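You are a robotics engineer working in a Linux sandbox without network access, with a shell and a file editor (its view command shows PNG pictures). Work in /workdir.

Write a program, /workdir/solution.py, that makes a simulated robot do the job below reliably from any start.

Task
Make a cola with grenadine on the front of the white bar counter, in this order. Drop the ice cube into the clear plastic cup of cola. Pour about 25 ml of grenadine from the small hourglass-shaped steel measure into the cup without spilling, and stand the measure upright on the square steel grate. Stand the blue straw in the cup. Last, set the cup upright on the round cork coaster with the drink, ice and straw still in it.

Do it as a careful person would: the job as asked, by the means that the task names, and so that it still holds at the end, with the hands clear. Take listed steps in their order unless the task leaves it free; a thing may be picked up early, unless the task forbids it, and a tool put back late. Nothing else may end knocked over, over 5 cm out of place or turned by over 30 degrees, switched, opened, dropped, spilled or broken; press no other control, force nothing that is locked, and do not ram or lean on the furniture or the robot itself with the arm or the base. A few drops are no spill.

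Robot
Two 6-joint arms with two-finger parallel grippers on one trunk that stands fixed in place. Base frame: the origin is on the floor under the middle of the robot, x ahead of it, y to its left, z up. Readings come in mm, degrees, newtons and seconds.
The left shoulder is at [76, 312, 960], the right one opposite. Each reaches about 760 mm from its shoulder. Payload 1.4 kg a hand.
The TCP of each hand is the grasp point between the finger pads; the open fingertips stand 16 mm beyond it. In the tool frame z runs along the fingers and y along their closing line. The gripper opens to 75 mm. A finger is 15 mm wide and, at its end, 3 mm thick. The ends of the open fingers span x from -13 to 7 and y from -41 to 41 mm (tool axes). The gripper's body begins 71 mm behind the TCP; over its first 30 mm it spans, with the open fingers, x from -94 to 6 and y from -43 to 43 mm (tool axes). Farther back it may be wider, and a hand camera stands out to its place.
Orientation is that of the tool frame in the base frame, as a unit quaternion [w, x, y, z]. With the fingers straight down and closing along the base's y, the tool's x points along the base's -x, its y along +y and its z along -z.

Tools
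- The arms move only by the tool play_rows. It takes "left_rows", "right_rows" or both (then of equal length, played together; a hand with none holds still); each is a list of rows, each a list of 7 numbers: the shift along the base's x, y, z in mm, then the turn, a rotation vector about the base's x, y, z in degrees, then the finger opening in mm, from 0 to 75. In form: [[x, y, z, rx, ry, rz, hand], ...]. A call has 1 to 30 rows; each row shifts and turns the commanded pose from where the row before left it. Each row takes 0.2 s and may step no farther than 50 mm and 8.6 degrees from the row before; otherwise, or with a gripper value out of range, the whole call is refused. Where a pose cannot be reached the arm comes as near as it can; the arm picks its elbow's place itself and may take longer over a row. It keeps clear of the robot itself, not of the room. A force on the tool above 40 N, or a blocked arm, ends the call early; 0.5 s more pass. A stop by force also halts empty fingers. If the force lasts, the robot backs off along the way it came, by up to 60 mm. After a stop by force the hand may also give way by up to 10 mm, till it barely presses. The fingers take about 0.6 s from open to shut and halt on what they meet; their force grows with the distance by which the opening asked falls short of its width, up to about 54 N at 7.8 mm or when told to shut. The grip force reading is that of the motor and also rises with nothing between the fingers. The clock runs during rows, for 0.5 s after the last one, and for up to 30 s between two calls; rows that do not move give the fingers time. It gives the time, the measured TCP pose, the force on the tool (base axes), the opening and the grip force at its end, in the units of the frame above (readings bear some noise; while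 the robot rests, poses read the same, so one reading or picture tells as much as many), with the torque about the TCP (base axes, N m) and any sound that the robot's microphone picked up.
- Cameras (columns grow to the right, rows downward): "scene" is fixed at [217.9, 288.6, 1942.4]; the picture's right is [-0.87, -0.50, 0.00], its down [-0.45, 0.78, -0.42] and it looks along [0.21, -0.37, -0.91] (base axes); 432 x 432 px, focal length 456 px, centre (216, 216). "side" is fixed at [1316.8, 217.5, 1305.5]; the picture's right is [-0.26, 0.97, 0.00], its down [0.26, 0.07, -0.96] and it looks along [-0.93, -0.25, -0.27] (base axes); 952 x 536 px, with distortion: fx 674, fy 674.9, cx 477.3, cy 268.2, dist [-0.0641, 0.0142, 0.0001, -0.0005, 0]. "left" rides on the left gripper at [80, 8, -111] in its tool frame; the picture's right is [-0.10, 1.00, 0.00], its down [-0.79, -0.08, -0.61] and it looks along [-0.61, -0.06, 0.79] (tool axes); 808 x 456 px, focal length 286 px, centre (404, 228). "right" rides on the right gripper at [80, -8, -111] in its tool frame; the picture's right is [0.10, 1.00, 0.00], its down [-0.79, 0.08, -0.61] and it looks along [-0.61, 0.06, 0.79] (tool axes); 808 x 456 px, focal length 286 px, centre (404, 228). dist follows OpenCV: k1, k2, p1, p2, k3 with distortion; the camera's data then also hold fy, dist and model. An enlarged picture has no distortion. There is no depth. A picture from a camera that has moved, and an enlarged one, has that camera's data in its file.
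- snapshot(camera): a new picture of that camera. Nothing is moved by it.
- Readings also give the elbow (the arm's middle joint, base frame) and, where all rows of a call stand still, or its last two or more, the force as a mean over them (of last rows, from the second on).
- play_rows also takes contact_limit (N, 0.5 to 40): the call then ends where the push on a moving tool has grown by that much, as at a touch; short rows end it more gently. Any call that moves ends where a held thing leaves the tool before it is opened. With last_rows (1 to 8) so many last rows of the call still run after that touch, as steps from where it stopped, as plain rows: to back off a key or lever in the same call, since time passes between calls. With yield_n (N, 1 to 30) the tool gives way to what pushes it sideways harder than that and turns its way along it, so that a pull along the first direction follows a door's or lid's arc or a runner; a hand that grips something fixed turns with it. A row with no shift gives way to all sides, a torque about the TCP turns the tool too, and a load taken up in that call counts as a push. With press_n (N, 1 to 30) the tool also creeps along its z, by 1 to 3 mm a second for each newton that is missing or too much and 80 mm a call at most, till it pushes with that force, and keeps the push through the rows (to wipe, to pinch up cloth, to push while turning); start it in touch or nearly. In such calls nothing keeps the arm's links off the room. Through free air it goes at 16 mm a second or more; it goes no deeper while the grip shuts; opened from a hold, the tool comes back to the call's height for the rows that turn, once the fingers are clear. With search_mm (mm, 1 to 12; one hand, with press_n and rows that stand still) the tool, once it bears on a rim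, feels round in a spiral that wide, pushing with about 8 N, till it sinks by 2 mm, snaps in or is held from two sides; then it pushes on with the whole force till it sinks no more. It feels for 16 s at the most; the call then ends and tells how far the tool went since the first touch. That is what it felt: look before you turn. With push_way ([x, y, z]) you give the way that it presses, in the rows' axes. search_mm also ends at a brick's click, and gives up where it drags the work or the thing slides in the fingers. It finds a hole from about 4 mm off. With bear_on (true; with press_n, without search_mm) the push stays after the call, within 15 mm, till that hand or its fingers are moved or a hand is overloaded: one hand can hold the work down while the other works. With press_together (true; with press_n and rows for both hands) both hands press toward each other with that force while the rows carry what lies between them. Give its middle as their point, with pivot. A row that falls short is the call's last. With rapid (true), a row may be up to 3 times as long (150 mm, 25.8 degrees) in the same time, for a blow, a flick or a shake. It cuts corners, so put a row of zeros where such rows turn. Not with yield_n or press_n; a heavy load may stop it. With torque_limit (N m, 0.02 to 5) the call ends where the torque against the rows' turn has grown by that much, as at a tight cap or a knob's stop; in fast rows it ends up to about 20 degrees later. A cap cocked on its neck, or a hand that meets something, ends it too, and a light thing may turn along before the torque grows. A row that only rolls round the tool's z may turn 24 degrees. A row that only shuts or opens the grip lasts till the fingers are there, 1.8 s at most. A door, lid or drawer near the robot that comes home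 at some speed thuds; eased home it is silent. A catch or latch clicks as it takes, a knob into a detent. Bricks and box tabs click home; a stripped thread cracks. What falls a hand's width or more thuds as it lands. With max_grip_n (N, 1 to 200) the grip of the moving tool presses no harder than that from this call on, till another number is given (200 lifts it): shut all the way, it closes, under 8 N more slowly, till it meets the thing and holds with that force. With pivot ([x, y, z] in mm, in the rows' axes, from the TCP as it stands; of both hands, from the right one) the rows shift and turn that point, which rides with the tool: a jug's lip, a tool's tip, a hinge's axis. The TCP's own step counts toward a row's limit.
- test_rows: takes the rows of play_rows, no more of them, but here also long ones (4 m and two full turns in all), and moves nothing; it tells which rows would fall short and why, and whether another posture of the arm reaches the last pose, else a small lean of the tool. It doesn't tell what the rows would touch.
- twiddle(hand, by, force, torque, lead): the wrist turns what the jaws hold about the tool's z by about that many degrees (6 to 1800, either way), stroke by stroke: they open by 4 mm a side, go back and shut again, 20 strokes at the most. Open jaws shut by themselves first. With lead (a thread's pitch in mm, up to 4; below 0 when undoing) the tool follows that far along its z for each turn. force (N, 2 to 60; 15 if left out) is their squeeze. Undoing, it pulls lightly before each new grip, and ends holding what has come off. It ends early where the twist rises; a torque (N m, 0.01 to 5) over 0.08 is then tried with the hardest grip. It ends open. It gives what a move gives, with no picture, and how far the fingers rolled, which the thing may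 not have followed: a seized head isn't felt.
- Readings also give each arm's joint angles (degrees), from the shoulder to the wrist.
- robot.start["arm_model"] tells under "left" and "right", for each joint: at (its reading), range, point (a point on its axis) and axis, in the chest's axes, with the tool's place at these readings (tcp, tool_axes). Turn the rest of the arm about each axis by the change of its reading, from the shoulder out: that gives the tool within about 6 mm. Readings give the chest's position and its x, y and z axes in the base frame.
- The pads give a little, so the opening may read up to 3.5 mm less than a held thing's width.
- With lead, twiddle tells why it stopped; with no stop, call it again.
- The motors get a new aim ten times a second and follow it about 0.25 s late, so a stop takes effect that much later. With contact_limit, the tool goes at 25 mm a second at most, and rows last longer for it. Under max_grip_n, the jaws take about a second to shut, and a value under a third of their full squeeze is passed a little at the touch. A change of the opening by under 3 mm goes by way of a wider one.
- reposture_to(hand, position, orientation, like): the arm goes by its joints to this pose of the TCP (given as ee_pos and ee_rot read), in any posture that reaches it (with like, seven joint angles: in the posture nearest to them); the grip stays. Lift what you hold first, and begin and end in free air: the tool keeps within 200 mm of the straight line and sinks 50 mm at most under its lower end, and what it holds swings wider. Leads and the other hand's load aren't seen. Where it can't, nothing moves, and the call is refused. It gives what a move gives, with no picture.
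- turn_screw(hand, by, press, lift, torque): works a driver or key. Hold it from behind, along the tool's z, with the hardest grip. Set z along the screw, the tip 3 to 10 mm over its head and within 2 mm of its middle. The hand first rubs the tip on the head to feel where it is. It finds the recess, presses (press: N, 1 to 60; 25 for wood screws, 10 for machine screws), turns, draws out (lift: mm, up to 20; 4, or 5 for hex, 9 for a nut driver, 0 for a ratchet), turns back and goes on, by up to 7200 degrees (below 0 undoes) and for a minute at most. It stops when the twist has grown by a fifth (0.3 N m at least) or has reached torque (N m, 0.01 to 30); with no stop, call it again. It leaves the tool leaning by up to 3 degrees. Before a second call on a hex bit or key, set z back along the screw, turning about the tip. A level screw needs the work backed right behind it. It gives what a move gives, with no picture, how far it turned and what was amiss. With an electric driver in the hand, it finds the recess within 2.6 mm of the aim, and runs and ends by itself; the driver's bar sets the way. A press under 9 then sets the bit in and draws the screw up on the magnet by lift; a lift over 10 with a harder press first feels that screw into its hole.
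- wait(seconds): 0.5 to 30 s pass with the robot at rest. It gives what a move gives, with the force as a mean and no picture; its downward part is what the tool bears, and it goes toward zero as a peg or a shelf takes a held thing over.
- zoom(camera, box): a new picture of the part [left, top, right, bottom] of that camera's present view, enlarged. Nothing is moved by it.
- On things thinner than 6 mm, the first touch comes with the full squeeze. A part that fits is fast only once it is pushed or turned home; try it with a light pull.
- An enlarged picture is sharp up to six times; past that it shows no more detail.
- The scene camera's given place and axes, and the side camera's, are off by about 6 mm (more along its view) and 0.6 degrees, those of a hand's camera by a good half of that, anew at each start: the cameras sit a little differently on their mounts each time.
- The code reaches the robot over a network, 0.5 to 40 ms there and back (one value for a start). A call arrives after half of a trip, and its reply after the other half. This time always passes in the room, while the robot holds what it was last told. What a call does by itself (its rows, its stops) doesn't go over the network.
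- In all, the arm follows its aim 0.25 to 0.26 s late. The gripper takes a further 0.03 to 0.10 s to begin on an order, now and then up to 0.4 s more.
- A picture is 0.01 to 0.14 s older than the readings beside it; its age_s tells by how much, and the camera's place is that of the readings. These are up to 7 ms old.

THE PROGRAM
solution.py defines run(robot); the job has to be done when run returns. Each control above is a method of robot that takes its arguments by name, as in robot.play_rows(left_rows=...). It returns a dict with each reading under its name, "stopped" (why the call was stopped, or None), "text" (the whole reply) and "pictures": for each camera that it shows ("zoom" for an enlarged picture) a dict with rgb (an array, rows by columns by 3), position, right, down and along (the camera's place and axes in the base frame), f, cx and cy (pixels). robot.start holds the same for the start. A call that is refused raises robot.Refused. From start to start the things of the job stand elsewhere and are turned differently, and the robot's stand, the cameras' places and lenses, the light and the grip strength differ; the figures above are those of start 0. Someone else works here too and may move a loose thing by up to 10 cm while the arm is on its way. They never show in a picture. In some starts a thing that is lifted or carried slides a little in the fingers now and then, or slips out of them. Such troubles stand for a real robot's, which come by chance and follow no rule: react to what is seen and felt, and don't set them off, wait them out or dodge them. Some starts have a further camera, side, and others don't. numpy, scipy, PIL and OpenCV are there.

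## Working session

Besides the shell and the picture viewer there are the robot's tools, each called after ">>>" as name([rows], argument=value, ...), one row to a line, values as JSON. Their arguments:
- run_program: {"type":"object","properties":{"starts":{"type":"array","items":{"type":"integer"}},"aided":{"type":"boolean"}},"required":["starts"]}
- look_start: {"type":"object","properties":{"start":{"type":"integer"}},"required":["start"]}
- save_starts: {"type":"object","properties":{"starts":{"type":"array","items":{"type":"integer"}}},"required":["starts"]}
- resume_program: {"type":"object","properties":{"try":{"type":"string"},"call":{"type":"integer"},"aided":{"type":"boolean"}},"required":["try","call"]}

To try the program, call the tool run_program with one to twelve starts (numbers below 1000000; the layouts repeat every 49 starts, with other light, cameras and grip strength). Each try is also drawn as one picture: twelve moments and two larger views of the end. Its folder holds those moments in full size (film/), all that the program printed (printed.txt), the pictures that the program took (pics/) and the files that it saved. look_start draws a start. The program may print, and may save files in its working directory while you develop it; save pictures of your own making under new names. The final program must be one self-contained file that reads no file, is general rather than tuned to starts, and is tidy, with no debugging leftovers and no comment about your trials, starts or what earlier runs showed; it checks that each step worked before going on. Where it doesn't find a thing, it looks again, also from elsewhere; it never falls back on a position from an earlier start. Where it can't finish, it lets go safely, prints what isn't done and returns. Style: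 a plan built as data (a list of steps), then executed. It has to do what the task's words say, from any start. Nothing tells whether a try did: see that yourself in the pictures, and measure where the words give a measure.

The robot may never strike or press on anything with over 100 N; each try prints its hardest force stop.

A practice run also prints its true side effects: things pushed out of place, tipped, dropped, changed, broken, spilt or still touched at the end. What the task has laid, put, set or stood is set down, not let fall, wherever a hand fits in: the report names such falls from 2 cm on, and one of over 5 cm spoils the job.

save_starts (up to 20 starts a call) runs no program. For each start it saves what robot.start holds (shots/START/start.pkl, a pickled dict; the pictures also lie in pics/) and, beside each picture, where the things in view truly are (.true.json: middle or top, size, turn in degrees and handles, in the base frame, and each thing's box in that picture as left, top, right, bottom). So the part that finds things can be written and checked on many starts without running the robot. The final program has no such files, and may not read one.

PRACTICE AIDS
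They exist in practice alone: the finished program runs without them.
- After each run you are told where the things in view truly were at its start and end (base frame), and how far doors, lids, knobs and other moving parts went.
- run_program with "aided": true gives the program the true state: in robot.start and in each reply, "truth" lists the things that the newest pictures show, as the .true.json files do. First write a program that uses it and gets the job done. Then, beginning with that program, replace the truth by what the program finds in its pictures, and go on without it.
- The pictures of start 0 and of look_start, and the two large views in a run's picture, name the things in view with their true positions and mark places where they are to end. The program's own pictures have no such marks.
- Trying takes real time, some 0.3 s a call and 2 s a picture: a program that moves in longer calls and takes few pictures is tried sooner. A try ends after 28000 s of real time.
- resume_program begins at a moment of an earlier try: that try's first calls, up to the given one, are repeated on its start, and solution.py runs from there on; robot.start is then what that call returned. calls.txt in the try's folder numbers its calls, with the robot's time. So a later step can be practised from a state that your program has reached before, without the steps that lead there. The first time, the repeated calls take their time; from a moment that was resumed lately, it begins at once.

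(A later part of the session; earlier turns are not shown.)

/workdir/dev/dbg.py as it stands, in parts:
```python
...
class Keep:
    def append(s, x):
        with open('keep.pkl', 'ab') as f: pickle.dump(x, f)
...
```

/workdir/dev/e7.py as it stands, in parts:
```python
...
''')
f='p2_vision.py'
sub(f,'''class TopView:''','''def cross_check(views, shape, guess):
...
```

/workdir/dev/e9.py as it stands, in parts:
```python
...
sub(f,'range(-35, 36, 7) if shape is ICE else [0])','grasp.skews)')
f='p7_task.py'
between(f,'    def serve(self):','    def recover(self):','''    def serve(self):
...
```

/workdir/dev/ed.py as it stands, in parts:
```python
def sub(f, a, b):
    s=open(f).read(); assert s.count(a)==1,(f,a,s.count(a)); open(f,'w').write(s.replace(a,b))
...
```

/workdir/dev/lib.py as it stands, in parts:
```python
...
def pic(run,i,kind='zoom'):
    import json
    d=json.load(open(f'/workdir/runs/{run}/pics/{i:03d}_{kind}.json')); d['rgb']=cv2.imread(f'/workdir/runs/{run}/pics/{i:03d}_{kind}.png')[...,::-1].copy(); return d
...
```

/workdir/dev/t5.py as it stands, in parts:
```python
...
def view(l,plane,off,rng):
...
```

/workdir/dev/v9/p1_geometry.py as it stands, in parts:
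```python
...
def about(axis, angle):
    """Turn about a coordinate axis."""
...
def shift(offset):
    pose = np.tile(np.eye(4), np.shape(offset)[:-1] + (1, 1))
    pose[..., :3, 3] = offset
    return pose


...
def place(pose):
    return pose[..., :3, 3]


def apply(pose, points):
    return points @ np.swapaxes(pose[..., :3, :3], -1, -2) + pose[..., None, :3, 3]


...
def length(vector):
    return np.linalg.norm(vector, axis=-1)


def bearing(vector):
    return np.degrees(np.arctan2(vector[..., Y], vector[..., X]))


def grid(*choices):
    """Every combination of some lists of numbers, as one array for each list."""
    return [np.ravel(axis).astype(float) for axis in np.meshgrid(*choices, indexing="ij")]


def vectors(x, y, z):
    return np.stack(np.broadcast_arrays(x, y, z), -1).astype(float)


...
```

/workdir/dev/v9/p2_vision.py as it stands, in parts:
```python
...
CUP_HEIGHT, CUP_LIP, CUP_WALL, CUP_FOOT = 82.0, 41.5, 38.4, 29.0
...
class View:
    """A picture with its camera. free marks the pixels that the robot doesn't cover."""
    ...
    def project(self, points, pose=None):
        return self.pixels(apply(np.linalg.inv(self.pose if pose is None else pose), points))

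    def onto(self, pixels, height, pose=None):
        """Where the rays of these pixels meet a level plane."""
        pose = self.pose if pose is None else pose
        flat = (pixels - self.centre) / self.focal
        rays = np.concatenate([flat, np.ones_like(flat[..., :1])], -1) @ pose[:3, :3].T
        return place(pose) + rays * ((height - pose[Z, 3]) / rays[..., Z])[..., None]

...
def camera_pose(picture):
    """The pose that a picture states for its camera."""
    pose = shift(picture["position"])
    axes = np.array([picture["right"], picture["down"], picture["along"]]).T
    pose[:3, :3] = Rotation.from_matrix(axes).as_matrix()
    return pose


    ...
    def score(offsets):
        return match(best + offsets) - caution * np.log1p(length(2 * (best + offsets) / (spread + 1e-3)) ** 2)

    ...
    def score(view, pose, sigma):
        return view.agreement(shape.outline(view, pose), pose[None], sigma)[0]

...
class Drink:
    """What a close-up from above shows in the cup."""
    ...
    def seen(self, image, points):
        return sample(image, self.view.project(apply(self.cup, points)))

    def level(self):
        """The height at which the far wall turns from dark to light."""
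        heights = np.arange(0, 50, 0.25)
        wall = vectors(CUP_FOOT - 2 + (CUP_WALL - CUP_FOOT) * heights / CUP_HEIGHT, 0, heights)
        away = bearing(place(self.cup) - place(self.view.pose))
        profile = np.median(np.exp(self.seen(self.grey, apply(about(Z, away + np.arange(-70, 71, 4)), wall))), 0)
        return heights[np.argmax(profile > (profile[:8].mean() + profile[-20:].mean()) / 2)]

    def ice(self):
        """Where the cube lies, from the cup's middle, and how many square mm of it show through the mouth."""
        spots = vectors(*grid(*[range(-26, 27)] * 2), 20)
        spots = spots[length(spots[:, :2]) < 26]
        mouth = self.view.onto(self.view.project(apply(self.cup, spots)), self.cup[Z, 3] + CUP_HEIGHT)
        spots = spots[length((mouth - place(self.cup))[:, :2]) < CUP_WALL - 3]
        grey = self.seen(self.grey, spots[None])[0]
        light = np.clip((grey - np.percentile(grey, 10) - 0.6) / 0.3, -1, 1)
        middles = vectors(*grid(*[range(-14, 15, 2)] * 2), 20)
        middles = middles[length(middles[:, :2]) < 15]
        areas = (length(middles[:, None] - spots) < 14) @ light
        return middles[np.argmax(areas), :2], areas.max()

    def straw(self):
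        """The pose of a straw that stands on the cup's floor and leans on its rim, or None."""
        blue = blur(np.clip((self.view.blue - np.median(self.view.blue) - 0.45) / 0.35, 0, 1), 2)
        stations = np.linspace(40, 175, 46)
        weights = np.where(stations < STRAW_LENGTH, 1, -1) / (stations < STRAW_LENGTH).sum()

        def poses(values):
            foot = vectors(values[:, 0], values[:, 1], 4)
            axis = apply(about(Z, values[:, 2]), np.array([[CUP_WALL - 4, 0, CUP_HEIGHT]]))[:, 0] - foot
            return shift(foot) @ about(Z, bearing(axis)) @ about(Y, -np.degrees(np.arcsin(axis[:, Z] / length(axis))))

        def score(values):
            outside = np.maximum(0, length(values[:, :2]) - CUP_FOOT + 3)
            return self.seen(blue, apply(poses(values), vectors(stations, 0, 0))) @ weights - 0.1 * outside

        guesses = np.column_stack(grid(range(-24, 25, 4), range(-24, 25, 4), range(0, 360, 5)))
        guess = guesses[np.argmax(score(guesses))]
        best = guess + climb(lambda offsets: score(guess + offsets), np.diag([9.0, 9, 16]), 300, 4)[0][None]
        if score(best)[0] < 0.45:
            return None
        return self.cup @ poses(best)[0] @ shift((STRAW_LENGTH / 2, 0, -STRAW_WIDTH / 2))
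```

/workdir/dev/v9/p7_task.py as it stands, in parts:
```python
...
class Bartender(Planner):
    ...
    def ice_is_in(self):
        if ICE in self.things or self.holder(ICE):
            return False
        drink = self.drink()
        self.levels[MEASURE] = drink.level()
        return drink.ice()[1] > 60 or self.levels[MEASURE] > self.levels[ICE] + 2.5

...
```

```bash
cd /workdir/dev; cat > t71.py <<'E'
from lib import *
C=pickle.load(open('cups.pkl','rb'))
def feats(v,cup):
    d=Drink(v,cup)
    spots = vectors(*grid(*[range(-26, 27)] * 2), 20)
    spots = spots[length(spots[:, :2]) < 26]
    mouth = v.onto(v.project(apply(d.cup, spots)), d.cup[Z, 3] + CUP_HEIGHT)
    spots = spots[length((mouth - place(d.cup))[:, :2]) < CUP_WALL - 3]
    grey = d.seen(d.grey, spots[None])[0]
    away = bearing(place(d.cup) - place(v.pose))
    wall=np.median(d.seen(d.grey,apply(about(Z,away+np.arange(-70,71,4)),vectors(34,0,np.arange(45,60)))))
    m,a=d.ice(); ins=length(spots[:,:2]-m)<12
    return np.percentile(grey,10),np.median(grey[ins]),wall,a,len(spots),d.level()
R=[]
for o in C:
    v=View(dict(rgb=o['rgb'],f=o['f'],cx=o['centre'][0]+.5,cy=o['centre'][1]+.5),o['pose'])
    R.append((*feats(v,o['cupfit']),o['inn']))
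R=np.array(R); pickle.dump(R,open('cupf.pkl','wb'))
for name,sel in (('none',R[:,6]==0),('ice, no dose',(R[:,6]==1)&(R[:,5]<23)),('ice, dose',(R[:,6]==1)&(R[:,5]>=23))):
    S=R[sel]; print(name,len(S))
    for k,x in dict(cola=S[:,0],blob=S[:,1],wall=S[:,2],blob_wall=S[:,1]-S[:,2],share=(S[:,1]-S[:,0])/(S[:,2]-S[:,0]),area=S[:,3],n=S[:,4]).items(): print('  ',k,np.percentile(x,[0,2,10,50,90,98,100]))
p=pic('046_start640',86); v=View(p,camera_pose(p)); print(np.array(feats(v,shift((616.85,214.9,900)))))
E
python t71.py
```

```text
none 169
   cola [2.25 2.31 2.41 2.56 2.71 2.81 2.95]
   blob [2.28 2.34 2.51 2.65 3.   3.2  3.22]
   wall [4.33 4.43 4.48 4.62 4.75 4.79 4.96]
   blob_wall [-2.43 -2.22 -2.11 -1.95 -1.64 -1.5  -1.45]
   share [-0.02 -0.    0.01  0.02  0.19  0.29  0.34]
   area [-569.   -567.62 -566.29 -306.    -75.46   -9.57   86.33]
   n [1112.   1175.16 1256.4  1842.   2109.   2109.   2109.  ]
ice, no dose 71
   cola [2.2  2.22 2.24 2.32 2.48 2.66 2.77]
   blob [3.82 3.83 3.84 3.96 4.12 4.77 4.8 ]
   wall [2.73 4.22 4.46 4.61 4.74 4.79 4.96]
   blob_wall [-0.84 -0.81 -0.76 -0.66 -0.52  0.2   2.06]
   share [ 0.64  0.65  0.66  0.71  0.76  1.14 31.07]
   area [480.5  500.69 543.9  601.52 608.63 609.   609.  ]
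   n [1189.  1249.6 1380.  1840.  2109.  2109.  2109. ]
ice, dose 283
   cola [2.1  2.1  2.1  2.15 2.5  2.67 2.7 ]
   blob [3.66 3.71 3.75 3.86 4.07 4.72 4.93]
   wall [4.12 4.17 4.33 4.57 4.7  4.78 4.96]
   blob_wall [-0.93 -0.9  -0.81 -0.71 -0.39  0.08  0.57]
   share [0.6  0.62 0.63 0.7  0.82 1.03 1.26]
   area [442.89 499.51 580.6  605.76 609.   609.   609.  ]
   n [1174.   1227.56 1355.   1853.   2109.   2109.   2109.  ]
[   2.58    3.35    4.72  131.61 1145.     14.  ]
```

```bash
cd /workdir/dev; python - <<'E'
from ed import *
sub('p2_vision.py','''    def level(self):
        """The height at which the far wall turns from dark to light."""
        heights = np.arange(0, 50, 0.25)
        wall = vectors(CUP_FOOT - 2 + (CUP_WALL - CUP_FOOT) * heights / CUP_HEIGHT, 0, heights)
        away = bearing(place(self.cup) - place(self.view.pose))
        profile = np.median(np.exp(self.seen(self.grey, apply(about(Z, away + np.arange(-70, 71, 4)), wall))), 0)
        return''','''    def far_wall(self, heights):
        """Its brightness at these heights."""
        wall = vectors(CUP_FOOT - 2 + (CUP_WALL - CUP_FOOT) * heights / CUP_HEIGHT, 0, heights)
        away = bearing(place(self.cup) - place(self.view.pose))
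        return np.median(self.seen(self.grey, apply(about(Z, away + np.arange(-70, 71, 4)), wall)), 0)

    def level(self):
        """The height at which the far wall turns from dark to light."""
        heights = np.arange(0, 50, 0.25)
        profile = np.exp(self.far_wall(heights))
        return''')
sub('p2_vision.py','''        light = np.clip((grey - np.percentile(grey, 10) - 0.6) / 0.3, -1, 1)
''','''        halfway = (np.percentile(grey, 10) + self.far_wall(np.arange(45, 60)).mean()) / 2
        light = np.clip((grey - halfway) / 0.2, -1, 1)
''')
sub('p7_task.py','drink.ice()[1] > 60','drink.ice()[1] > 200')
E
cat > t72.py <<'E'
from lib import *
import lib
C=pickle.load(open('cups.pkl','rb'))
# straw score, exposed
src=open('p2_vision.py').read(); i=src.index('    def straw(self):'); body=src[i:].replace('if score(best)[0] < 0.45:','self.sc = score(best)[0]\n        if self.sc < 0.45:')
exec('class D2(Drink):\n'+body,vars(lib)); D2=lib.D2
R=[]
for o in C:
    v=View(dict(rgb=o['rgb'],f=o['f'],cx=o['centre'][0]+.5,cy=o['centre'][1]+.5),o['pose'])
    d=D2(v,o['cupfit']); m,a=d.ice(); d.straw()
    R.append((o['inn'],a,length(m-o['off'][:2]),d.sc,d.level()-o['level'],d.level())); o['sc']=d.sc; o['a2']=a
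R=np.array(R); pickle.dump(C,open('cups.pkl','wb'))
P=[0,1,2,10,50,90,98,99,100]
print('none',np.percentile(R[R[:,0]==0,1],P)); print('ice',np.percentile(R[R[:,0]==1,1],P)); print('pos err',np.percentile(R[R[:,0]==1,2],P))
print('straw scores',np.sort(R[:,3])); print('dlevel',np.percentile(R[:,4],P))
p=pic('046_start640',86); v=View(p,camera_pose(p)); d=D2(v,shift((616.85,214.9,900))); print(d.ice(),d.straw(),d.sc)
E
python t72.py | cut -c1-220
```

```text
none [-569.   -569.   -569.   -569.   -379.    -83.    -67.11  -64.88  -44.  ]
ice [331.93 433.6  454.15 512.93 588.69 606.86 609.   609.   609.  ]
pos err [ 0.    0.    0.    1.    2.24  4.12  5.64  6.4  11.05]
straw scores [0.   0.   0.   0.   0.   0.   0.   0.   0.   0.   0.   0.   0.   0.   0.   0.   0.   0.   0.   0.   0.   0.   0.   0.   0.   0.   0.   0.   0.   0.   0.   0.   0.   0.   0.   0.   0.   0.   0.
 0.   0.   0.   0.   0.   0.   0.   0.   0.   0.   0.   0.   0.   0.   0.   0.   0.   0.   0.   0.   0.   0.   0.   0.   0.   0.   0.   0.   0.   0.   0.   0.   0.   0.   0.   0.   0.   0.   0.
 0.   0.   0.   0.   0.   0.   0.   0.   0.   0.   0.   0.   0.   0.   0.   0.   0.   0.   0.   0.   0.   0.   0.   0.   0.   0.   0.   0.   0.   0.   0.   0.   0.   0.   0.   0.   0.   0.   0.
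 0.   0.   0.   0.   0.   0.   0.   0.   0.   0.   0.   0.   0.   0.   0.   0.   0.   0.   0.   0.   0.   0.   0.   0.   0.   0.   0.   0.   0.   0.   0.   0.   0.   0.   0.   0.   0.   0.   0.
 0.   0.   0.   0.   0.   0.   0.   0.   0.   0.   0.   0.   0.   0.   0.   0.   0.   0.   0.   0.   0.   0.   0.   0.   0.   0.   0.   0.   0.   0.   0.   0.   0.   0.   0.   0.   0.   0.   0.
 0.   0.   0.   0.   0.   0.   0.   0.   0.   0.   0.   0.   0.   0.   0.   0.   0.   0.   0.   0.   0.   0.   0.   0.   0.   0.   0.   0.   0.   0.   0.   0.   0.   0.   0.   0.   0.   0.   0.
 0.   0.   0.   0.   0.   0.   0.   0.   0.   0.   0.   0.   0.   0.   0.   0.   0.   0.   0.   0.   0.   0.   0.   0.   0.   0.   0.   0.   0.   0.   0.   0.   0.   0.   0.01 0.01 0.01 0.01 0.01
 0.01 0.01 0.01 0.01 0.01 0.01 0.01 0.01 0.01 0.01 0.01 0.01 0.01 0.01 0.01 0.01 0.01 0.01 0.01 0.01 0.01 0.01 0.01 0.01 0.01 0.01 0.01 0.01 0.01 0.01 0.01 0.02 0.02 0.02 0.02 0.02 0.02 0.02 0.02
 0.02 0.02 0.02 0.02 0.02 0.02 0.02 0.02 0.02 0.02 0.02 0.02 0.03 0.03 0.03 0.03 0.04 0.04 0.04 0.04 0.04 0.04 0.05 0.05 0.05 0.05 0.05 0.05 0.06 0.06 0.06 0.06 0.06 0.06 0.06 0.06 0.06 0.06 0.06
 0.06 0.07 0.07 0.07 0.07 0.07 0.07 0.07 0.08 0.08 0.08 0.08 0.08 0.08 0.09 0.09 0.1  0.1  0.12 0.13 0.13 0.13 0.14 0.15 0.15 0.16 0.17 0.17 0.2  0.22 0.23 0.24 0.9  0.9  0.91 0.91 0.91 0.91 0.91
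 0.93 0.93 0.94 0.94 0.95 0.95 0.95 0.95 0.95 0.95 0.95 0.95 0.96 0.96 0.96 0.96 0.96 0.96 0.96 0.96 0.96 0.96 0.96 0.96 0.96 0.96 0.96 0.96 0.96 0.96 0.96 0.96 0.97 0.97 0.97 0.97 0.97 0.97 0.97
 0.97 0.97 0.97 0.97 0.97 0.97 0.97 0.97 0.97 0.97 0.97 0.97 0.97 0.97 0.97 0.97 0.97 0.97 0.97 0.97 0.97 0.97 0.97 0.97 0.97 0.97 0.97 0.97 0.97 0.97 0.97 0.97 0.97 0.98 0.98 0.98 0.98 0.98 0.98
 0.98 0.98 0.98 0.98 0.98 0.98 0.98 0.98 0.98 0.98 0.98 0.98 0.98 0.98 0.98 0.98 0.98 0.98 0.98 0.98 0.98 0.98 0.98 0.98 0.98 0.98 0.98 0.98 0.98 0.98 0.98 0.98 0.98 0.98 0.98 0.98 0.98 0.98 0.99
 0.99 0.99 0.99 0.99 0.99 0.99 0.99 0.99 0.99 0.99 0.99 0.99 0.99 0.99 0.99 0.99]
dlevel [-0.25 -0.25 -0.25  0.    0.    0.    0.25  0.25  0.25]
(array([-14.,  -4.]), np.float32(-51.0)) None 0.015606187575892992
```

```bash
cd /workdir/dev; python - <<'E'
from ed import *
sub('p7_task.py','drink.ice()[1] > 200','drink.ice()[1] > 150')
sub('p2_vision.py','if score(best)[0] < 0.45:','if score(best)[0] < 0.55:')
E
./build.sh final; awk 'length>120' ../solution.py; mkdir -p v10; cp p[0-9]_*.py v10/; cp ../solution.py final_d.py
cat > chk.py <<'E'
"usage: paste nothing; prints printed.txt of a run"
import sys,glob
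for f in sorted(glob.glob(f'/workdir/runs/{sys.argv[1]}_*/printed.txt')): print(f.split('/')[-2], open(f).read().strip().replace('\n',' | ')[:400])
E
```

```text
1757 ../solution.py
```

>>> run_program(starts=[644,645,646,647,648,649,650,651,652,653])

```text
start 644: the program ran to its end; ended at 318 s after 199 calls; force stops 0; side effects: none; picture: runs/047_start644/film.png
truly, at the start (base frame, mm): ice cube middle [613.0, 181.0, 912.0], turned -135.0 degrees; clear plastic cup middle [590.0, -22.0, 941.0], turned -71.0 degrees; spirit measure middle [686.0, -172.0, 944.0], turned -163.0 degrees; drip tray grate middle [494.0, -305.0, 907.0], turned -85.0 degrees; paper straw middle [430.0, 270.0, 904.0], turned -90.0 degrees; cup lane top [590.0, -22.0, 904.0], turned -71.0 degrees; coaster middle [467.0, -119.0, 903.0], turned 92.0 degrees
truly, at the end (base frame, mm): ice cube middle [479.0, -118.0, 926.0], turned -169.0 degrees; clear plastic cup middle [468.0, -119.0, 947.0], turned -83.0 degrees; spirit measure middle [496.0, -308.0, 958.0], turned -177.0 degrees; drip tray grate middle [494.0, -305.0, 907.0], turned -85.0 degrees; paper straw middle [483.0, -103.0, 973.0], turned -137.0 degrees; cup lane top [468.0, -119.0, 910.0], turned -83.0 degrees; coaster middle [471.0, -116.0, 903.0], turned 92.0 degrees
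Trying to drop the ice cube into the cup: the ice cube is not where it was.
The drink has risen by about 24 ml.
The drink stands on the coaster.

start 645: the program ran to its end; ended at 327 s after 210 calls; force stops 0; side effects: none; picture: runs/047_start645/film.png
truly, at the start (base frame, mm): ice cube middle [573.0, -48.0, 912.0], turned -80.0 degrees; clear plastic cup middle [562.0, -135.0, 941.0], turned -134.0 degrees; spirit measure middle [522.0, -245.0, 944.0], turned -79.0 degrees; drip tray grate middle [648.0, -382.0, 907.0], turned -8.0 degrees; paper straw middle [430.0, 220.0, 904.0], turned -90.0 degrees; cup lane top [562.0, -135.0, 904.0], turned -134.0 degrees; coaster middle [394.0, -223.0, 903.0], turned 58.0 degrees
truly, at the end (base frame, mm): ice cube middle [400.0, -220.0, 928.0], turned -172.0 degrees; clear plastic cup middle [394.0, -223.0, 947.0], turned -143.0 degrees; spirit measure middle [633.0, -381.0, 958.0], turned -115.0 degrees; drip tray grate middle [648.0, -382.0, 907.0], turned -8.0 degrees; paper straw middle [401.0, -246.0, 974.0], turned -97.0 degrees; cup lane top [394.0, -223.0, 910.0], turned -143.0 degrees; coaster middle [398.0, -224.0, 903.0], turned 58.0 degrees
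Trying to drop the ice cube into the cup: the left arm was stopped (stopped in row 10 (left hand): the held thing left the tool; the commanded pose is now the measured one).
The drink has risen by about 28 ml.
The drink stands on the coaster.

start 646: the program ran to its end; ended at 330 s after 194 calls; force stops 0; side effects: none; picture: runs/047_start646/film.png
truly, at the start (base frame, mm): ice cube middle [490.0, 199.0, 912.0], turned -54.0 degrees; clear plastic cup middle [576.0, 37.0, 941.0], turned -19.0 degrees; spirit measure middle [670.0, -194.0, 944.0], turned 64.0 degrees; drip tray grate middle [597.0, -312.0, 907.0], turned 0.0 degrees; paper straw middle [430.0, 270.0, 904.0], turned -90.0 degrees; cup lane top [576.0, 37.0, 904.0], turned -19.0 degrees; coaster middle [475.0, -173.0, 903.0], turned -82.0 degrees
truly, at the end (base frame, mm): ice cube middle [468.0, -178.0, 926.0], turned -77.0 degrees; clear plastic cup middle [475.0, -178.0, 947.0], turned -51.0 degrees; spirit measure middle [595.0, -314.0, 958.0], turned 105.0 degrees; drip tray grate middle [597.0, -312.0, 907.0], turned 0.0 degrees; paper straw middle [475.0, -202.0, 974.0], turned 144.0 degrees; cup lane top [475.0, -178.0, 910.0], turned -51.0 degrees; coaster middle [479.0, -176.0, 903.0], turned -82.0 degrees
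Trying to drop the ice cube into the cup: the ice cube is not where it was.
The drink has risen by about 25 ml.
The drink stands on the coaster.

start 647: the program ran to its end; ended at 314 s after 204 calls; force stops 0; side effects: none; picture: runs/047_start647/film.png
truly, at the start (base frame, mm): ice cube middle [545.0, 26.0, 912.0], turned 86.0 degrees; clear plastic cup middle [452.0, -41.0, 941.0], turned -90.0 degrees; spirit measure middle [657.0, -221.0, 944.0], turned -122.0 degrees; drip tray grate middle [483.0, -476.0, 907.0], turned 157.0 degrees; paper straw middle [430.0, 220.0, 904.0], turned -90.0 degrees; cup lane top [452.0, -41.0, 904.0], turned -90.0 degrees; coaster middle [498.0, -266.0, 903.0], turned 60.0 degrees
truly, at the end (base frame, mm): ice cube middle [501.0, -260.0, 926.0], turned 98.0 degrees; clear plastic cup middle [495.0, -265.0, 947.0], turned -112.0 degrees; spirit measure middle [486.0, -477.0, 958.0], turned -152.0 degrees; drip tray grate middle [483.0, -476.0, 907.0], turned 157.0 degrees; paper straw middle [519.0, -261.0, 974.0], turned 140.0 degrees; cup lane top [495.0, -265.0, 910.0], turned -112.0 degrees; coaster middle [500.0, -267.0, 903.0], turned 60.0 degrees
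Trying to drop the ice cube into the cup: the left arm was stopped (stopped in row 8 (left hand): the held thing left the tool; the commanded pose is now the measured one).
The drink has risen by about 25 ml.
The drink stands on the coaster.

start 648: the program ran to its end; ended at 322 s after 191 calls; force stops 0; side effects: none; picture: runs/047_start648/film.png
truly, at the start (base frame, mm): ice cube middle [626.0, 142.0, 912.0], turned -152.0 degrees; clear plastic cup middle [639.0, -73.0, 941.0], turned 22.0 degrees; spirit measure middle [663.0, -345.0, 944.0], turned 15.0 degrees; drip tray grate middle [415.0, -455.0, 907.0], turned -11.0 degrees; paper straw middle [430.0, 170.0, 904.0], turned -90.0 degrees; cup lane top [639.0, -73.0, 904.0], turned 22.0 degrees; coaster middle [382.0, -229.0, 903.0], turned 169.0 degrees
truly, at the end (base frame, mm): ice cube middle [392.0, -229.0, 925.0], turned 1.0 degrees; clear plastic cup middle [381.0, -229.0, 947.0], turned 15.0 degrees; spirit measure middle [417.0, -458.0, 958.0], turned -4.0 degrees; drip tray grate middle [415.0, -455.0, 907.0], turned -11.0 degrees; paper straw middle [400.0, -238.0, 973.0], turned -150.0 degrees; cup lane top [381.0, -229.0, 910.0], turned 15.0 degrees; coaster middle [385.0, -228.0, 903.0], turned 169.0 degrees
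The drink has risen by about 25 ml.
The drink stands on the coaster.

start 649: the program ran to its end; ended at 297 s after 169 calls; force stops 0; side effects: none; picture: runs/047_start649/film.png
truly, at the start (base frame, mm): ice cube middle [424.0, 152.0, 912.0], turned -92.0 degrees; clear plastic cup middle [472.0, 60.0, 941.0], turned -5.0 degrees; spirit measure middle [564.0, -135.0, 944.0], turned -142.0 degrees; drip tray grate middle [567.0, -415.0, 907.0], turned 116.0 degrees; paper straw middle [430.0, 270.0, 904.0], turned -90.0 degrees; cup lane top [472.0, 60.0, 904.0], turned -5.0 degrees; coaster middle [444.0, -172.0, 903.0], turned -23.0 degrees
truly, at the end (base frame, mm): ice cube middle [439.0, -176.0, 926.0], turned -170.0 degrees; clear plastic cup middle [443.0, -173.0, 947.0], turned -25.0 degrees; spirit measure middle [569.0, -415.0, 958.0], turned 169.0 degrees; drip tray grate middle [567.0, -415.0, 907.0], turned 116.0 degrees; paper straw middle [445.0, -149.0, 974.0], turned 150.0 degrees; cup lane top [443.0, -173.0, 910.0], turned -25.0 degrees; coaster middle [446.0, -171.0, 903.0], turned -23.0 degrees
The drink has risen by about 24 ml.
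The drink stands on the coaster.

start 650: the program ran to its end; ended at 327 s after 205 calls; force stops 0; side effects: none; picture: runs/047_start650/film.png
truly, at the start (base frame, mm): ice cube middle [659.0, 107.0, 913.0], turned -80.0 degrees; clear plastic cup middle [557.0, -67.0, 941.0], turned -21.0 degrees; spirit measure middle [652.0, -285.0, 944.0], turned -153.0 degrees; drip tray grate middle [508.0, -414.0, 907.0], turned 28.0 degrees; paper straw middle [430.0, 170.0, 904.0], turned -90.0 degrees; cup lane top [557.0, -67.0, 904.0], turned -21.0 degrees; coaster middle [416.0, -171.0, 903.0], turned -135.0 degrees
truly, at the end (base frame, mm): ice cube middle [410.0, -165.0, 926.0], turned 151.0 degrees; clear plastic cup middle [416.0, -171.0, 947.0], turned -24.0 degrees; spirit measure middle [508.0, -412.0, 958.0], turned -162.0 degrees; drip tray grate middle [508.0, -414.0, 907.0], turned 28.0 degrees; paper straw middle [406.0, -191.0, 973.0], turned 89.0 degrees; cup lane top [416.0, -171.0, 910.0], turned -24.0 degrees; coaster middle [419.0, -170.0, 903.0], turned -135.0 degrees
The drink has risen by about 25 ml.
Trying to stand the straw in the cup: the straw is not where it was.
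The drink stands on the coaster.

start 651: the program ran to its end; ended at 651 s after 429 calls; force stops 0; side effects: jigger tipped; spilled 30 ml or g; something was spilt; picture: runs/047_start651/film.png
truly, at the start (base frame, mm): ice cube middle [594.0, 192.0, 912.0], turned -80.0 degrees; clear plastic cup middle [578.0, 69.0, 941.0], turned 55.0 degrees; spirit measure middle [581.0, -78.0, 944.0], turned 138.0 degrees; drip tray grate middle [639.0, -343.0, 907.0], turned 63.0 degrees; paper straw middle [430.0, 270.0, 904.0], turned -90.0 degrees; cup lane top [578.0, 69.0, 904.0], turned 55.0 degrees; coaster middle [448.0, -77.0, 903.0], turned -44.0 degrees
truly, at the end (base frame, mm): ice cube middle [584.0, 67.0, 916.0], turned -130.0 degrees; clear plastic cup middle [579.0, 69.0, 941.0], turned 55.0 degrees; spirit measure middle [559.0, -78.0, 920.0], turned 100.0 degrees; drip tray grate middle [639.0, -343.0, 907.0], turned 63.0 degrees; paper straw middle [430.0, 270.0, 904.0], turned -90.0 degrees; cup lane top [579.0, 69.0, 904.0], turned 55.0 degrees; coaster middle [427.0, -77.0, 903.0], turned -48.0 degrees
Trying to pour the grenadine into the cup: the measure has slipped from the fingers.
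Trying to pour the grenadine into the cup: the right arm was stopped (stopped in row 2 (right hand): the held thing left the tool; the commanded pose is now the measured one).
Trying to pour the grenadine into the cup: the measure is not to be seen.
Trying to pour the grenadine into the cup: the measure is not to be seen.
Trying to pour the grenadine into the cup: the measure is not to be seen.
Trying to pour the grenadine into the cup: the measure is not to be seen.
Not done: pour the grenadine into the cup; stand the measure on the grate; stand the straw in the cup; set the cup, with the straw in it, on the coaster.

start 652: the program ran to its end; ended at 293 s after 170 calls; force stops 0; side effects: none; picture: runs/047_start652/film.png
truly, at the start (base frame, mm): ice cube middle [605.0, 79.0, 912.0], turned 152.0 degrees; clear plastic cup middle [488.0, -14.0, 941.0], turned -94.0 degrees; spirit measure middle [577.0, -29.0, 944.0], turned 118.0 degrees; drip tray grate middle [527.0, -422.0, 907.0], turned 121.0 degrees; paper straw middle [430.0, 270.0, 904.0], turned -90.0 degrees; cup lane top [488.0, -14.0, 904.0], turned -94.0 degrees; coaster middle [583.0, -142.0, 903.0], turned -63.0 degrees
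truly, at the end (base frame, mm): ice cube middle [574.0, -143.0, 925.0], turned -171.0 degrees; clear plastic cup middle [583.0, -143.0, 947.0], turned -99.0 degrees; spirit measure middle [531.0, -424.0, 958.0], turned 90.0 degrees; drip tray grate middle [527.0, -422.0, 907.0], turned 121.0 degrees; paper straw middle [592.0, -165.0, 974.0], turned 44.0 degrees; cup lane top [583.0, -143.0, 910.0], turned -99.0 degrees; coaster middle [584.0, -142.0, 903.0], turned -63.0 degrees
The drink has risen by about 23 ml.
The drink stands on the coaster.

start 653: the program ran to its end; ended at 395 s after 234 calls; force stops 0; side effects: none; picture: runs/047_start653/film.png
truly, at the start (base frame, mm): ice cube middle [695.0, 161.0, 912.0], turned 125.0 degrees; clear plastic cup middle [592.0, 124.0, 941.0], turned -76.0 degrees; spirit measure middle [714.0, -299.0, 944.0], turned -88.0 degrees; drip tray grate middle [544.0, -396.0, 907.0], turned -167.0 degrees; paper straw middle [530.0, 270.0, 904.0], turned -90.0 degrees; cup lane top [592.0, 124.0, 904.0], turned -76.0 degrees; coaster middle [550.0, -121.0, 903.0], turned 153.0 degrees
truly, at the end (base frame, mm): ice cube middle [545.0, -125.0, 925.0], turned -1.0 degrees; clear plastic cup middle [553.0, -125.0, 947.0], turned -116.0 degrees; spirit measure middle [544.0, -399.0, 958.0], turned -98.0 degrees; drip tray grate middle [544.0, -396.0, 907.0], turned -167.0 degrees; paper straw middle [547.0, -148.0, 974.0], turned -62.0 degrees; cup lane top [553.0, -125.0, 910.0], turned -116.0 degrees; coaster middle [556.0, -126.0, 903.0], turned 153.0 degrees
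The drink has risen by about 23 ml.
The drink stands on the coaster.
```

```bash
cd /workdir; ls runs | tail -15; cat runs/047_start651/printed.txt; cat runs/047_start651/calls.txt | cut -c1-220 | tail -80
```

```text
046_start639
046_start640
046_start641
046_start642
046_start643
047_start644
047_start645
047_start646
047_start647
047_start648
047_start649
047_start650
047_start651
047_start652
047_start653
Trying to pour the grenadine into the cup: the measure has slipped from the fingers.
Trying to pour the grenadine into the cup: the right arm was stopped (stopped in row 2 (right hand): the held thing left the tool; the commanded pose is now the measured one).
Trying to pour the grenadine into the cup: the measure is not to be seen.
Trying to pour the grenadine into the cup: the measure is not to be seen.
Trying to pour the grenadine into the cup: the measure is not to be seen.
Trying to pour the grenadine into the cup: the measure is not to be seen.
Not done: pour the grenadine into the cup; stand the measure on the grate; stand the straw in the cup; set the cup, with the straw in it, on the coaster.
350 525.7 s zoom
351 525.7 s zoom
352 525.8 s zoom
353 527.5 s zoom
354 527.5 s zoom
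355 527.5 s zoom
356 527.5 s zoom
357 527.6 s zoom
358 527.6 s zoom
359 527.6 s zoom
360 527.6 s zoom
361 527.7 s zoom
362 528.5 s zoom
363 528.6 s zoom
364 528.7 s zoom
365 532.2 s play_rows
366 534.6 s play_rows
367 534.6 s zoom
368 534.6 s zoom
369 534.6 s zoom
370 534.7 s zoom
371 534.7 s zoom
372 534.7 s zoom
373 534.8 s zoom
374 534.8 s zoom
375 534.8 s zoom
376 535.2 s zoom
377 535.3 s zoom
378 535.4 s zoom
379 538.6 s play_rows
380 541.8 s play_rows
381 541.8 s zoom
382 541.8 s zoom
383 541.8 s zoom
384 541.9 s zoom
385 541.9 s zoom
386 541.9 s zoom
387 541.9 s zoom
388 542.0 s zoom
389 542.0 s zoom
390 542.4 s zoom
391 542.5 s zoom
392 542.6 s zoom
393 547.2 s play_rows
394 547.2 s zoom
395 552.2 s play_rows
396 552.3 s zoom
397 557.5 s play_rows
398 557.5 s zoom
399 562.5 s play_rows
400 562.5 s zoom
401 566.1 s play_rows
402 571.2 s play_rows
403 575.4 s play_rows
404 575.5 s zoom
405 580.8 s play_rows
406 580.8 s zoom
407 584.0 s play_rows
408 584.1 s zoom
409 587.5 s play_rows
410 587.6 s zoom
411 592.6 s play_rows
412 598.8 s play_rows
413 598.8 s zoom
414 603.0 s play_rows
415 603.0 s zoom
416 609.1 s play_rows
417 609.1 s zoom
418 614.9 s play_rows
419 614.9 s zoom
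420 622.5 s play_rows
421 626.5 s play_rows
422 626.5 s zoom
423 632.3 s play_rows
424 632.3 s zoom
425 638.0 s play_rows
426 638.0 s zoom
427 644.1 s play_rows
428 644.1 s zoom
429 651.0 s play_rows
```

```bash
cd /workdir; wc -l dev/p*.py solution.py; cat dev/p7_task.py
```

```text
   183 dev/p1_geometry.py
   371 dev/p2_vision.py
   151 dev/p3_calib.py
   254 dev/p4_arm.py
   236 dev/p5_bar.py
   239 dev/p6_ways.py
   323 dev/p7_task.py
  1757 solution.py
  3514 total


# ---------------------------------------------------------------- handling

class Bartender(Planner):
    """Picks things up and puts them where they belong."""

    def __init__(self, robot):
        super().__init__(robot)
        self.levels = {}        # of the drink, before a thing went into it
        self.poured_at = 0      # the tilt of the last pour

    def holder(self, shape):
        return next((arm for arm in self.arms if arm.held is shape), None)

    def search(self, shape):
        """Find a thing that has got lost."""
        self.loose.append(shape)
        try:
            self.survey()
        except Setback:
            self.loose.remove(shape)
            raise

    def needed(self, way, purpose):
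        if way is None:
            raise Setback(f"no hand can {purpose} from here")
        return way

    def look(self, arm):
        """A picture from a hand, which also corrects its calibration and its hold."""
        view = arm.look()
        self.sight(arm, view)
        if arm.grasp and arm.grasp.slack:
            self.refit_hold(arm, view)
        return view

    def refit_hold(self, arm, view):
        """See how far the held thing has slid down and turned in the fingers."""
        pinch, rivals = shift(place(np.linalg.inv(arm.first_hold)) + 10 * UP), []
        for slide in (0, 10, 20):
            start = arm.tool @ arm.first_hold @ shift(-slide * UP)
            pose, score = fit([view], arm.held, start, arm.grasp.slack, pivot=start @ pinch, caution=0.015)
            rivals.append((score - 0.005 * slide - 0.01 * length(difference(pose, start)[3:]), score, pose))
        _, score, pose = max(rivals, key=lambda rival: rival[0])
        if score > self.LEAST_HAND_SCORE[arm.held]:
            arm.hold = np.linalg.inv(arm.tool) @ pose

    def sight_up(self, arm, shape):
        """Make sure of a thing's place as a hand comes up to it. The hand may have to make way for that."""
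        view = self.look(arm)
        if not any([self.refit(shape), self.refit(shape, view)]):
            self.step_aside(arm, shape)
            self.watch(shape)

    def pick(self, grasp, arm, tool):
        shape, purpose = grasp.shape, f"pick up the {grasp.shape.name}"
        arm.opening = grasp.opening
        for stop in (0, 2):
            arm.travel(self.needed(self.way_to_pick(arm, grasp, tool), purpose).joints[stop], self.things)
            self.sight_up(arm, shape)
        way = self.needed(self.way_to_pick(arm, grasp, tool), purpose)
        if length(way.joints[2] - arm.joints) > 4:
            arm.travel(way.joints[2], self.things)
        if shape is STRAW:
            arm.follow(way.joints[3:-1], GENTLE)
            arm.lower(way.joints[-1], press=7.5)
        else:
            arm.follow(way.joints[3:], GENTLE)
            arm.settle(way.joints[-1])
        if shape is ICE:
            self.tried.append(place(self.things[ICE]))
        arm.grip(0, grasp.force)
        if not grasp.holds(arm.width):
            arm.grip(grasp.opening)
            raise Setback(f"the fingers missed the {shape.name}")
        missed = np.linalg.inv(arm.tool) @ arm.chain.tool(way.joints[-1])
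        missed[Y, 3] = 0
        arm.grasp = grasp
        arm.hold = arm.first_hold = missed @ np.linalg.inv(tool)
        self.lift_out(shape)
        arm.follow(raised(arm.joints, np.linspace(15, grasp.lift, 3)), GENTLE)
        if grasp.slack:
            self.look(arm)

    def lift_out(self, shape):
        del self.things[shape]
        if shape in self.loose:
            self.loose.remove(shape)
        if shape is CUP:
            self.things.pop(STRAW, None)

    def release(self, arm, opening):
        self.things[arm.held] = arm.tool @ arm.hold
        arm.grasp, arm.droop = None, np.zeros(6)
        arm.grip(opening)
        arm.withdraw(self.things)

    def set_down(self, arm, way):
        grasp = arm.grasp
        arm.travel(way.joints[0], self.things)
        arm.lower(way.joints[-1])
        foot = place(arm.tool @ arm.hold)
        self.release(arm, grasp.opening)
        self.things[grasp.shape] = shift((*foot[:2], place(arm.chain.tool(way.joints[-1]) @ arm.hold)[Z]))
        self.park()

    def put_on_counter(self, arm):
        shape = arm.held
        self.set_down(arm, self.needed(self.way_to_counter(arm, arm.hold, arm.grasp), f"put the {shape.name} down"))
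        self.loose.append(shape)

    def fetch(self, grasp, way, later=None):
        """Get a thing into a hand that can go a way with it, changing hands by way of the counter if need be."""
        def to_counter(arm, hold):
            return self.way_to_counter(arm, hold, grasp)

        for _ in range(3):
            if not self.holder(grasp.shape):
                if grasp.shape not in self.things:
                    self.search(grasp.shape)
                for shape in self.loose:
                    self.watch(shape)
                choice = self.choose(grasp, way, later) or self.choose(grasp, to_counter)
                self.pick(grasp, *self.needed(choice, f"pick up the {grasp.shape.name}"))
            arm = self.holder(grasp.shape)
            if way(arm, arm.hold):
                return arm
            self.put_on_counter(arm)
        raise Setback(f"no hand gets the {grasp.shape.name} to its place")

    def bring(self, grasp, target, way, later=None):
        """Fetch a thing and hold it where a way begins, with the target freshly seen. Gives the arm and the way."""
        arm, purpose = self.fetch(grasp, way, later), f"reach the {target.name}"
        arm.travel(way(arm, arm.hold).joints[0], self.things)
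        self.sight_up(arm, target)
        final = self.needed(way(arm, arm.hold), purpose)
        if length(final.joints[0] - arm.joints) > 1:
            arm.travel(final.joints[0], self.things)
        return arm, final

    def drink(self):
        """Look into the cup."""
        self.park()
        view = self.close_up(apply(self.things[CUP], cone((CUP_LIP, 0), (75, 135))))
        self.watch(CUP, view)
        return Drink(view, self.things[CUP])

    def draw_ice(self, arm, opening):
        """Slide the cube nearer."""
        arm.opening = opening
        arm.travel(self.way_to_draw_ice(arm, opening).joints[0], self.things)
        self.sight_up(arm, ICE)
        way = self.needed(self.way_to_draw_ice(arm, opening), "reach the ice cube")
        arm.travel(way.joints[0], self.things)
        arm.settle(way.joints[0])
        start = place(arm.tool)
        self.tried.append(place(self.things[ICE]))
        arm.follow(raised(way.joints[1:], -DRAW_PRESS), GENTLE)
        self.things[ICE] = shift((place(arm.tool) - start) * (1, 1, 0)) @ self.things[ICE]
        arm.droop = np.zeros(6)
        arm.follow(raised(arm.joints, np.array([15, 30])), GENTLE)
        self.survey()

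    def drop_ice(self):
        if ICE not in self.levels:
            self.levels[ICE] = self.drink().level()
        for _ in range(4):
            choice = ICE in self.things and self.choose_draw()
            if not choice:
                break
            self.draw_ice(*choice)
        arm, way = self.bring(ICE_GRASP, CUP, self.way_to_drop_ice)
        arm.settle(way.joints[0])
        arm.follow(way.joints[1:], GENTLE)
        arm.grasp = None
        arm.grip(38)
        arm.follow(way.joints[::-1], STEADY)

    def ice_is_in(self):
        if ICE in self.things or self.holder(ICE):
            return False
        drink = self.drink()
        self.levels[MEASURE] = drink.level()
        return drink.ice()[1] > 150 or self.levels[MEASURE] > self.levels[ICE] + 2.5

    def pour(self):
        arm, way = self.bring(MEASURE_GRASP, CUP, self.way_to_pour, self.way_to_grate)
        arm.follow(way.joints[1:2], GENTLE)
        arm.settle(way.joints[1])
        arm.follow(way.joints[2:], (7, 2.4))
        self.robot.wait(seconds=3)
        self.poured_at = self.tilt
        arm.follow(way.joints[::-1], STEADY)
        self.robot.wait(seconds=1)

    def dose_is_in(self):
        """Measure the dose by the drink's level. If it is short, the next pour goes steeper."""
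        if not self.poured_at:
            return False
        dose = (self.drink().level() - self.levels[MEASURE]) * Drink.ML_PER_MM
        print(f"The drink has risen by about {dose:.0f} ml.")
        self.tilt = min(self.poured_at + (DOSE - dose) / ML_PER_DEGREE, POUR[-1, 0])
        return dose > DOSE - 5 or self.poured_at == POUR[-1, 0] and dose > DOSE / 2

    def stand_measure(self):
        self.set_down(*self.bring(MEASURE_GRASP, GRATE, self.way_to_grate))

    def stands_on(self, shape, base, reach):
        """Whether a thing is seen upright within so many mm of the middle of a base."""
        if shape not in self.things or shape in self.loose:
            return False
        if not self.refit(shape, farthest=40):
            del self.things[shape]
            return False
        if base in self.loose:
            self.loose.remove(base)
        offset = place(np.linalg.inv(self.things[base]) @ self.things[shape])[:2]
        return (np.abs(offset).max() if base.symmetry else length(offset)) < reach

    def measure_is_on_grate(self):
        return self.stands_on(MEASURE, GRATE, 52)

    def insert_straw(self):
        if not self.holder(STRAW):
            self.ice_spot = self.drink().ice()[0]
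        arm, way = self.bring(STRAW_GRASP, CUP, self.way_to_insert)
        arm.settle(way.joints[0])
        arm.follow(way.joints[1:-1], GENTLE)
        arm.lower(way.joints[-1])
        self.release(arm, 24)

    def find_straw(self):
        """Note how the straw leans in the cup."""
        pose = self.drink().straw()
        self.things.pop(STRAW, None)
        if pose is not None:
            self.things[STRAW] = pose

    def straw_is_in(self):
        if STRAW in self.loose or self.holder(STRAW):
            return False
        self.find_straw()
        return STRAW in self.things

    def serve(self):
        """A straw that has come out is put back first."""
        if not self.holder(CUP):
            if CUP not in self.things:
                self.search(CUP)
            if not self.straw_is_in():
                self.insert_straw()
                self.find_straw()
        self.set_down(*self.bring(CUP_GRASP, COASTER, self.way_to_coaster))

    def cup_is_served(self):
        return self.stands_on(CUP, COASTER, 18) and self.straw_is_in()

    def recover(self):
        """After a setback: get the hands clear and look at everything anew."""
        for arm in self.arms:
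            if arm.grasp and not arm.grasp.holds(arm.width):
                arm.grasp = None
            if not arm.grasp and np.abs(arm.joints[1:] - PARK[1:]).max() > 8:
                arm.withdraw(self.things)
        self.survey()

    def let_go(self):
        for arm in self.arms:
            with suppress(Setback):
                if arm.grasp:
                    self.put_on_counter(arm)
        with suppress(Setback):
            self.park()


# -------------------------------------------------------------------- plan

@dataclass(frozen=True)
class Step:
    words: str
    action: Callable
    done: Callable


PLAN = [
    Step("raise the arms", Bartender.unfold, Bartender.arms_are_raised),
    Step("find the things", Bartender.survey, Bartender.things_are_found),
    Step("calibrate the arms", Bartender.calibrate_arms, Bartender.arms_are_calibrated),
    Step("drop the ice cube into the cup", Bartender.drop_ice, Bartender.ice_is_in),
    Step("pour the grenadine into the cup", Bartender.pour, Bartender.dose_is_in),
    Step("stand the measure on the grate", Bartender.stand_measure, Bartender.measure_is_on_grate),
    Step("stand the straw in the cup", Bartender.insert_straw, Bartender.straw_is_in),
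    Step("set the cup, with the straw in it, on the coaster", Bartender.serve, Bartender.cup_is_served),
]
ATTEMPTS = 6


def carry_out(bar, step):
    """Tells whether the step has worked."""
    for attempt in range(ATTEMPTS):
        try:
            if attempt:
                bar.recover()
            if step.done(bar):
                return True
            step.action(bar)
            if step.done(bar):
                return True
            raise Setback("it hasn't worked")
        except (Setback, bar.robot.Refused) as setback:
            print(f"Trying to {step.words}: {setback}.")
    return False


def run(robot):
    bar = Bartender(robot)
    for index, step in enumerate(PLAN):
        if not carry_out(bar, step):
            bar.let_go()
            print("Not done: " + "; ".join(rest.words for rest in PLAN[index:]) + ".")
            return
    print("The drink stands on the coaster.")
```

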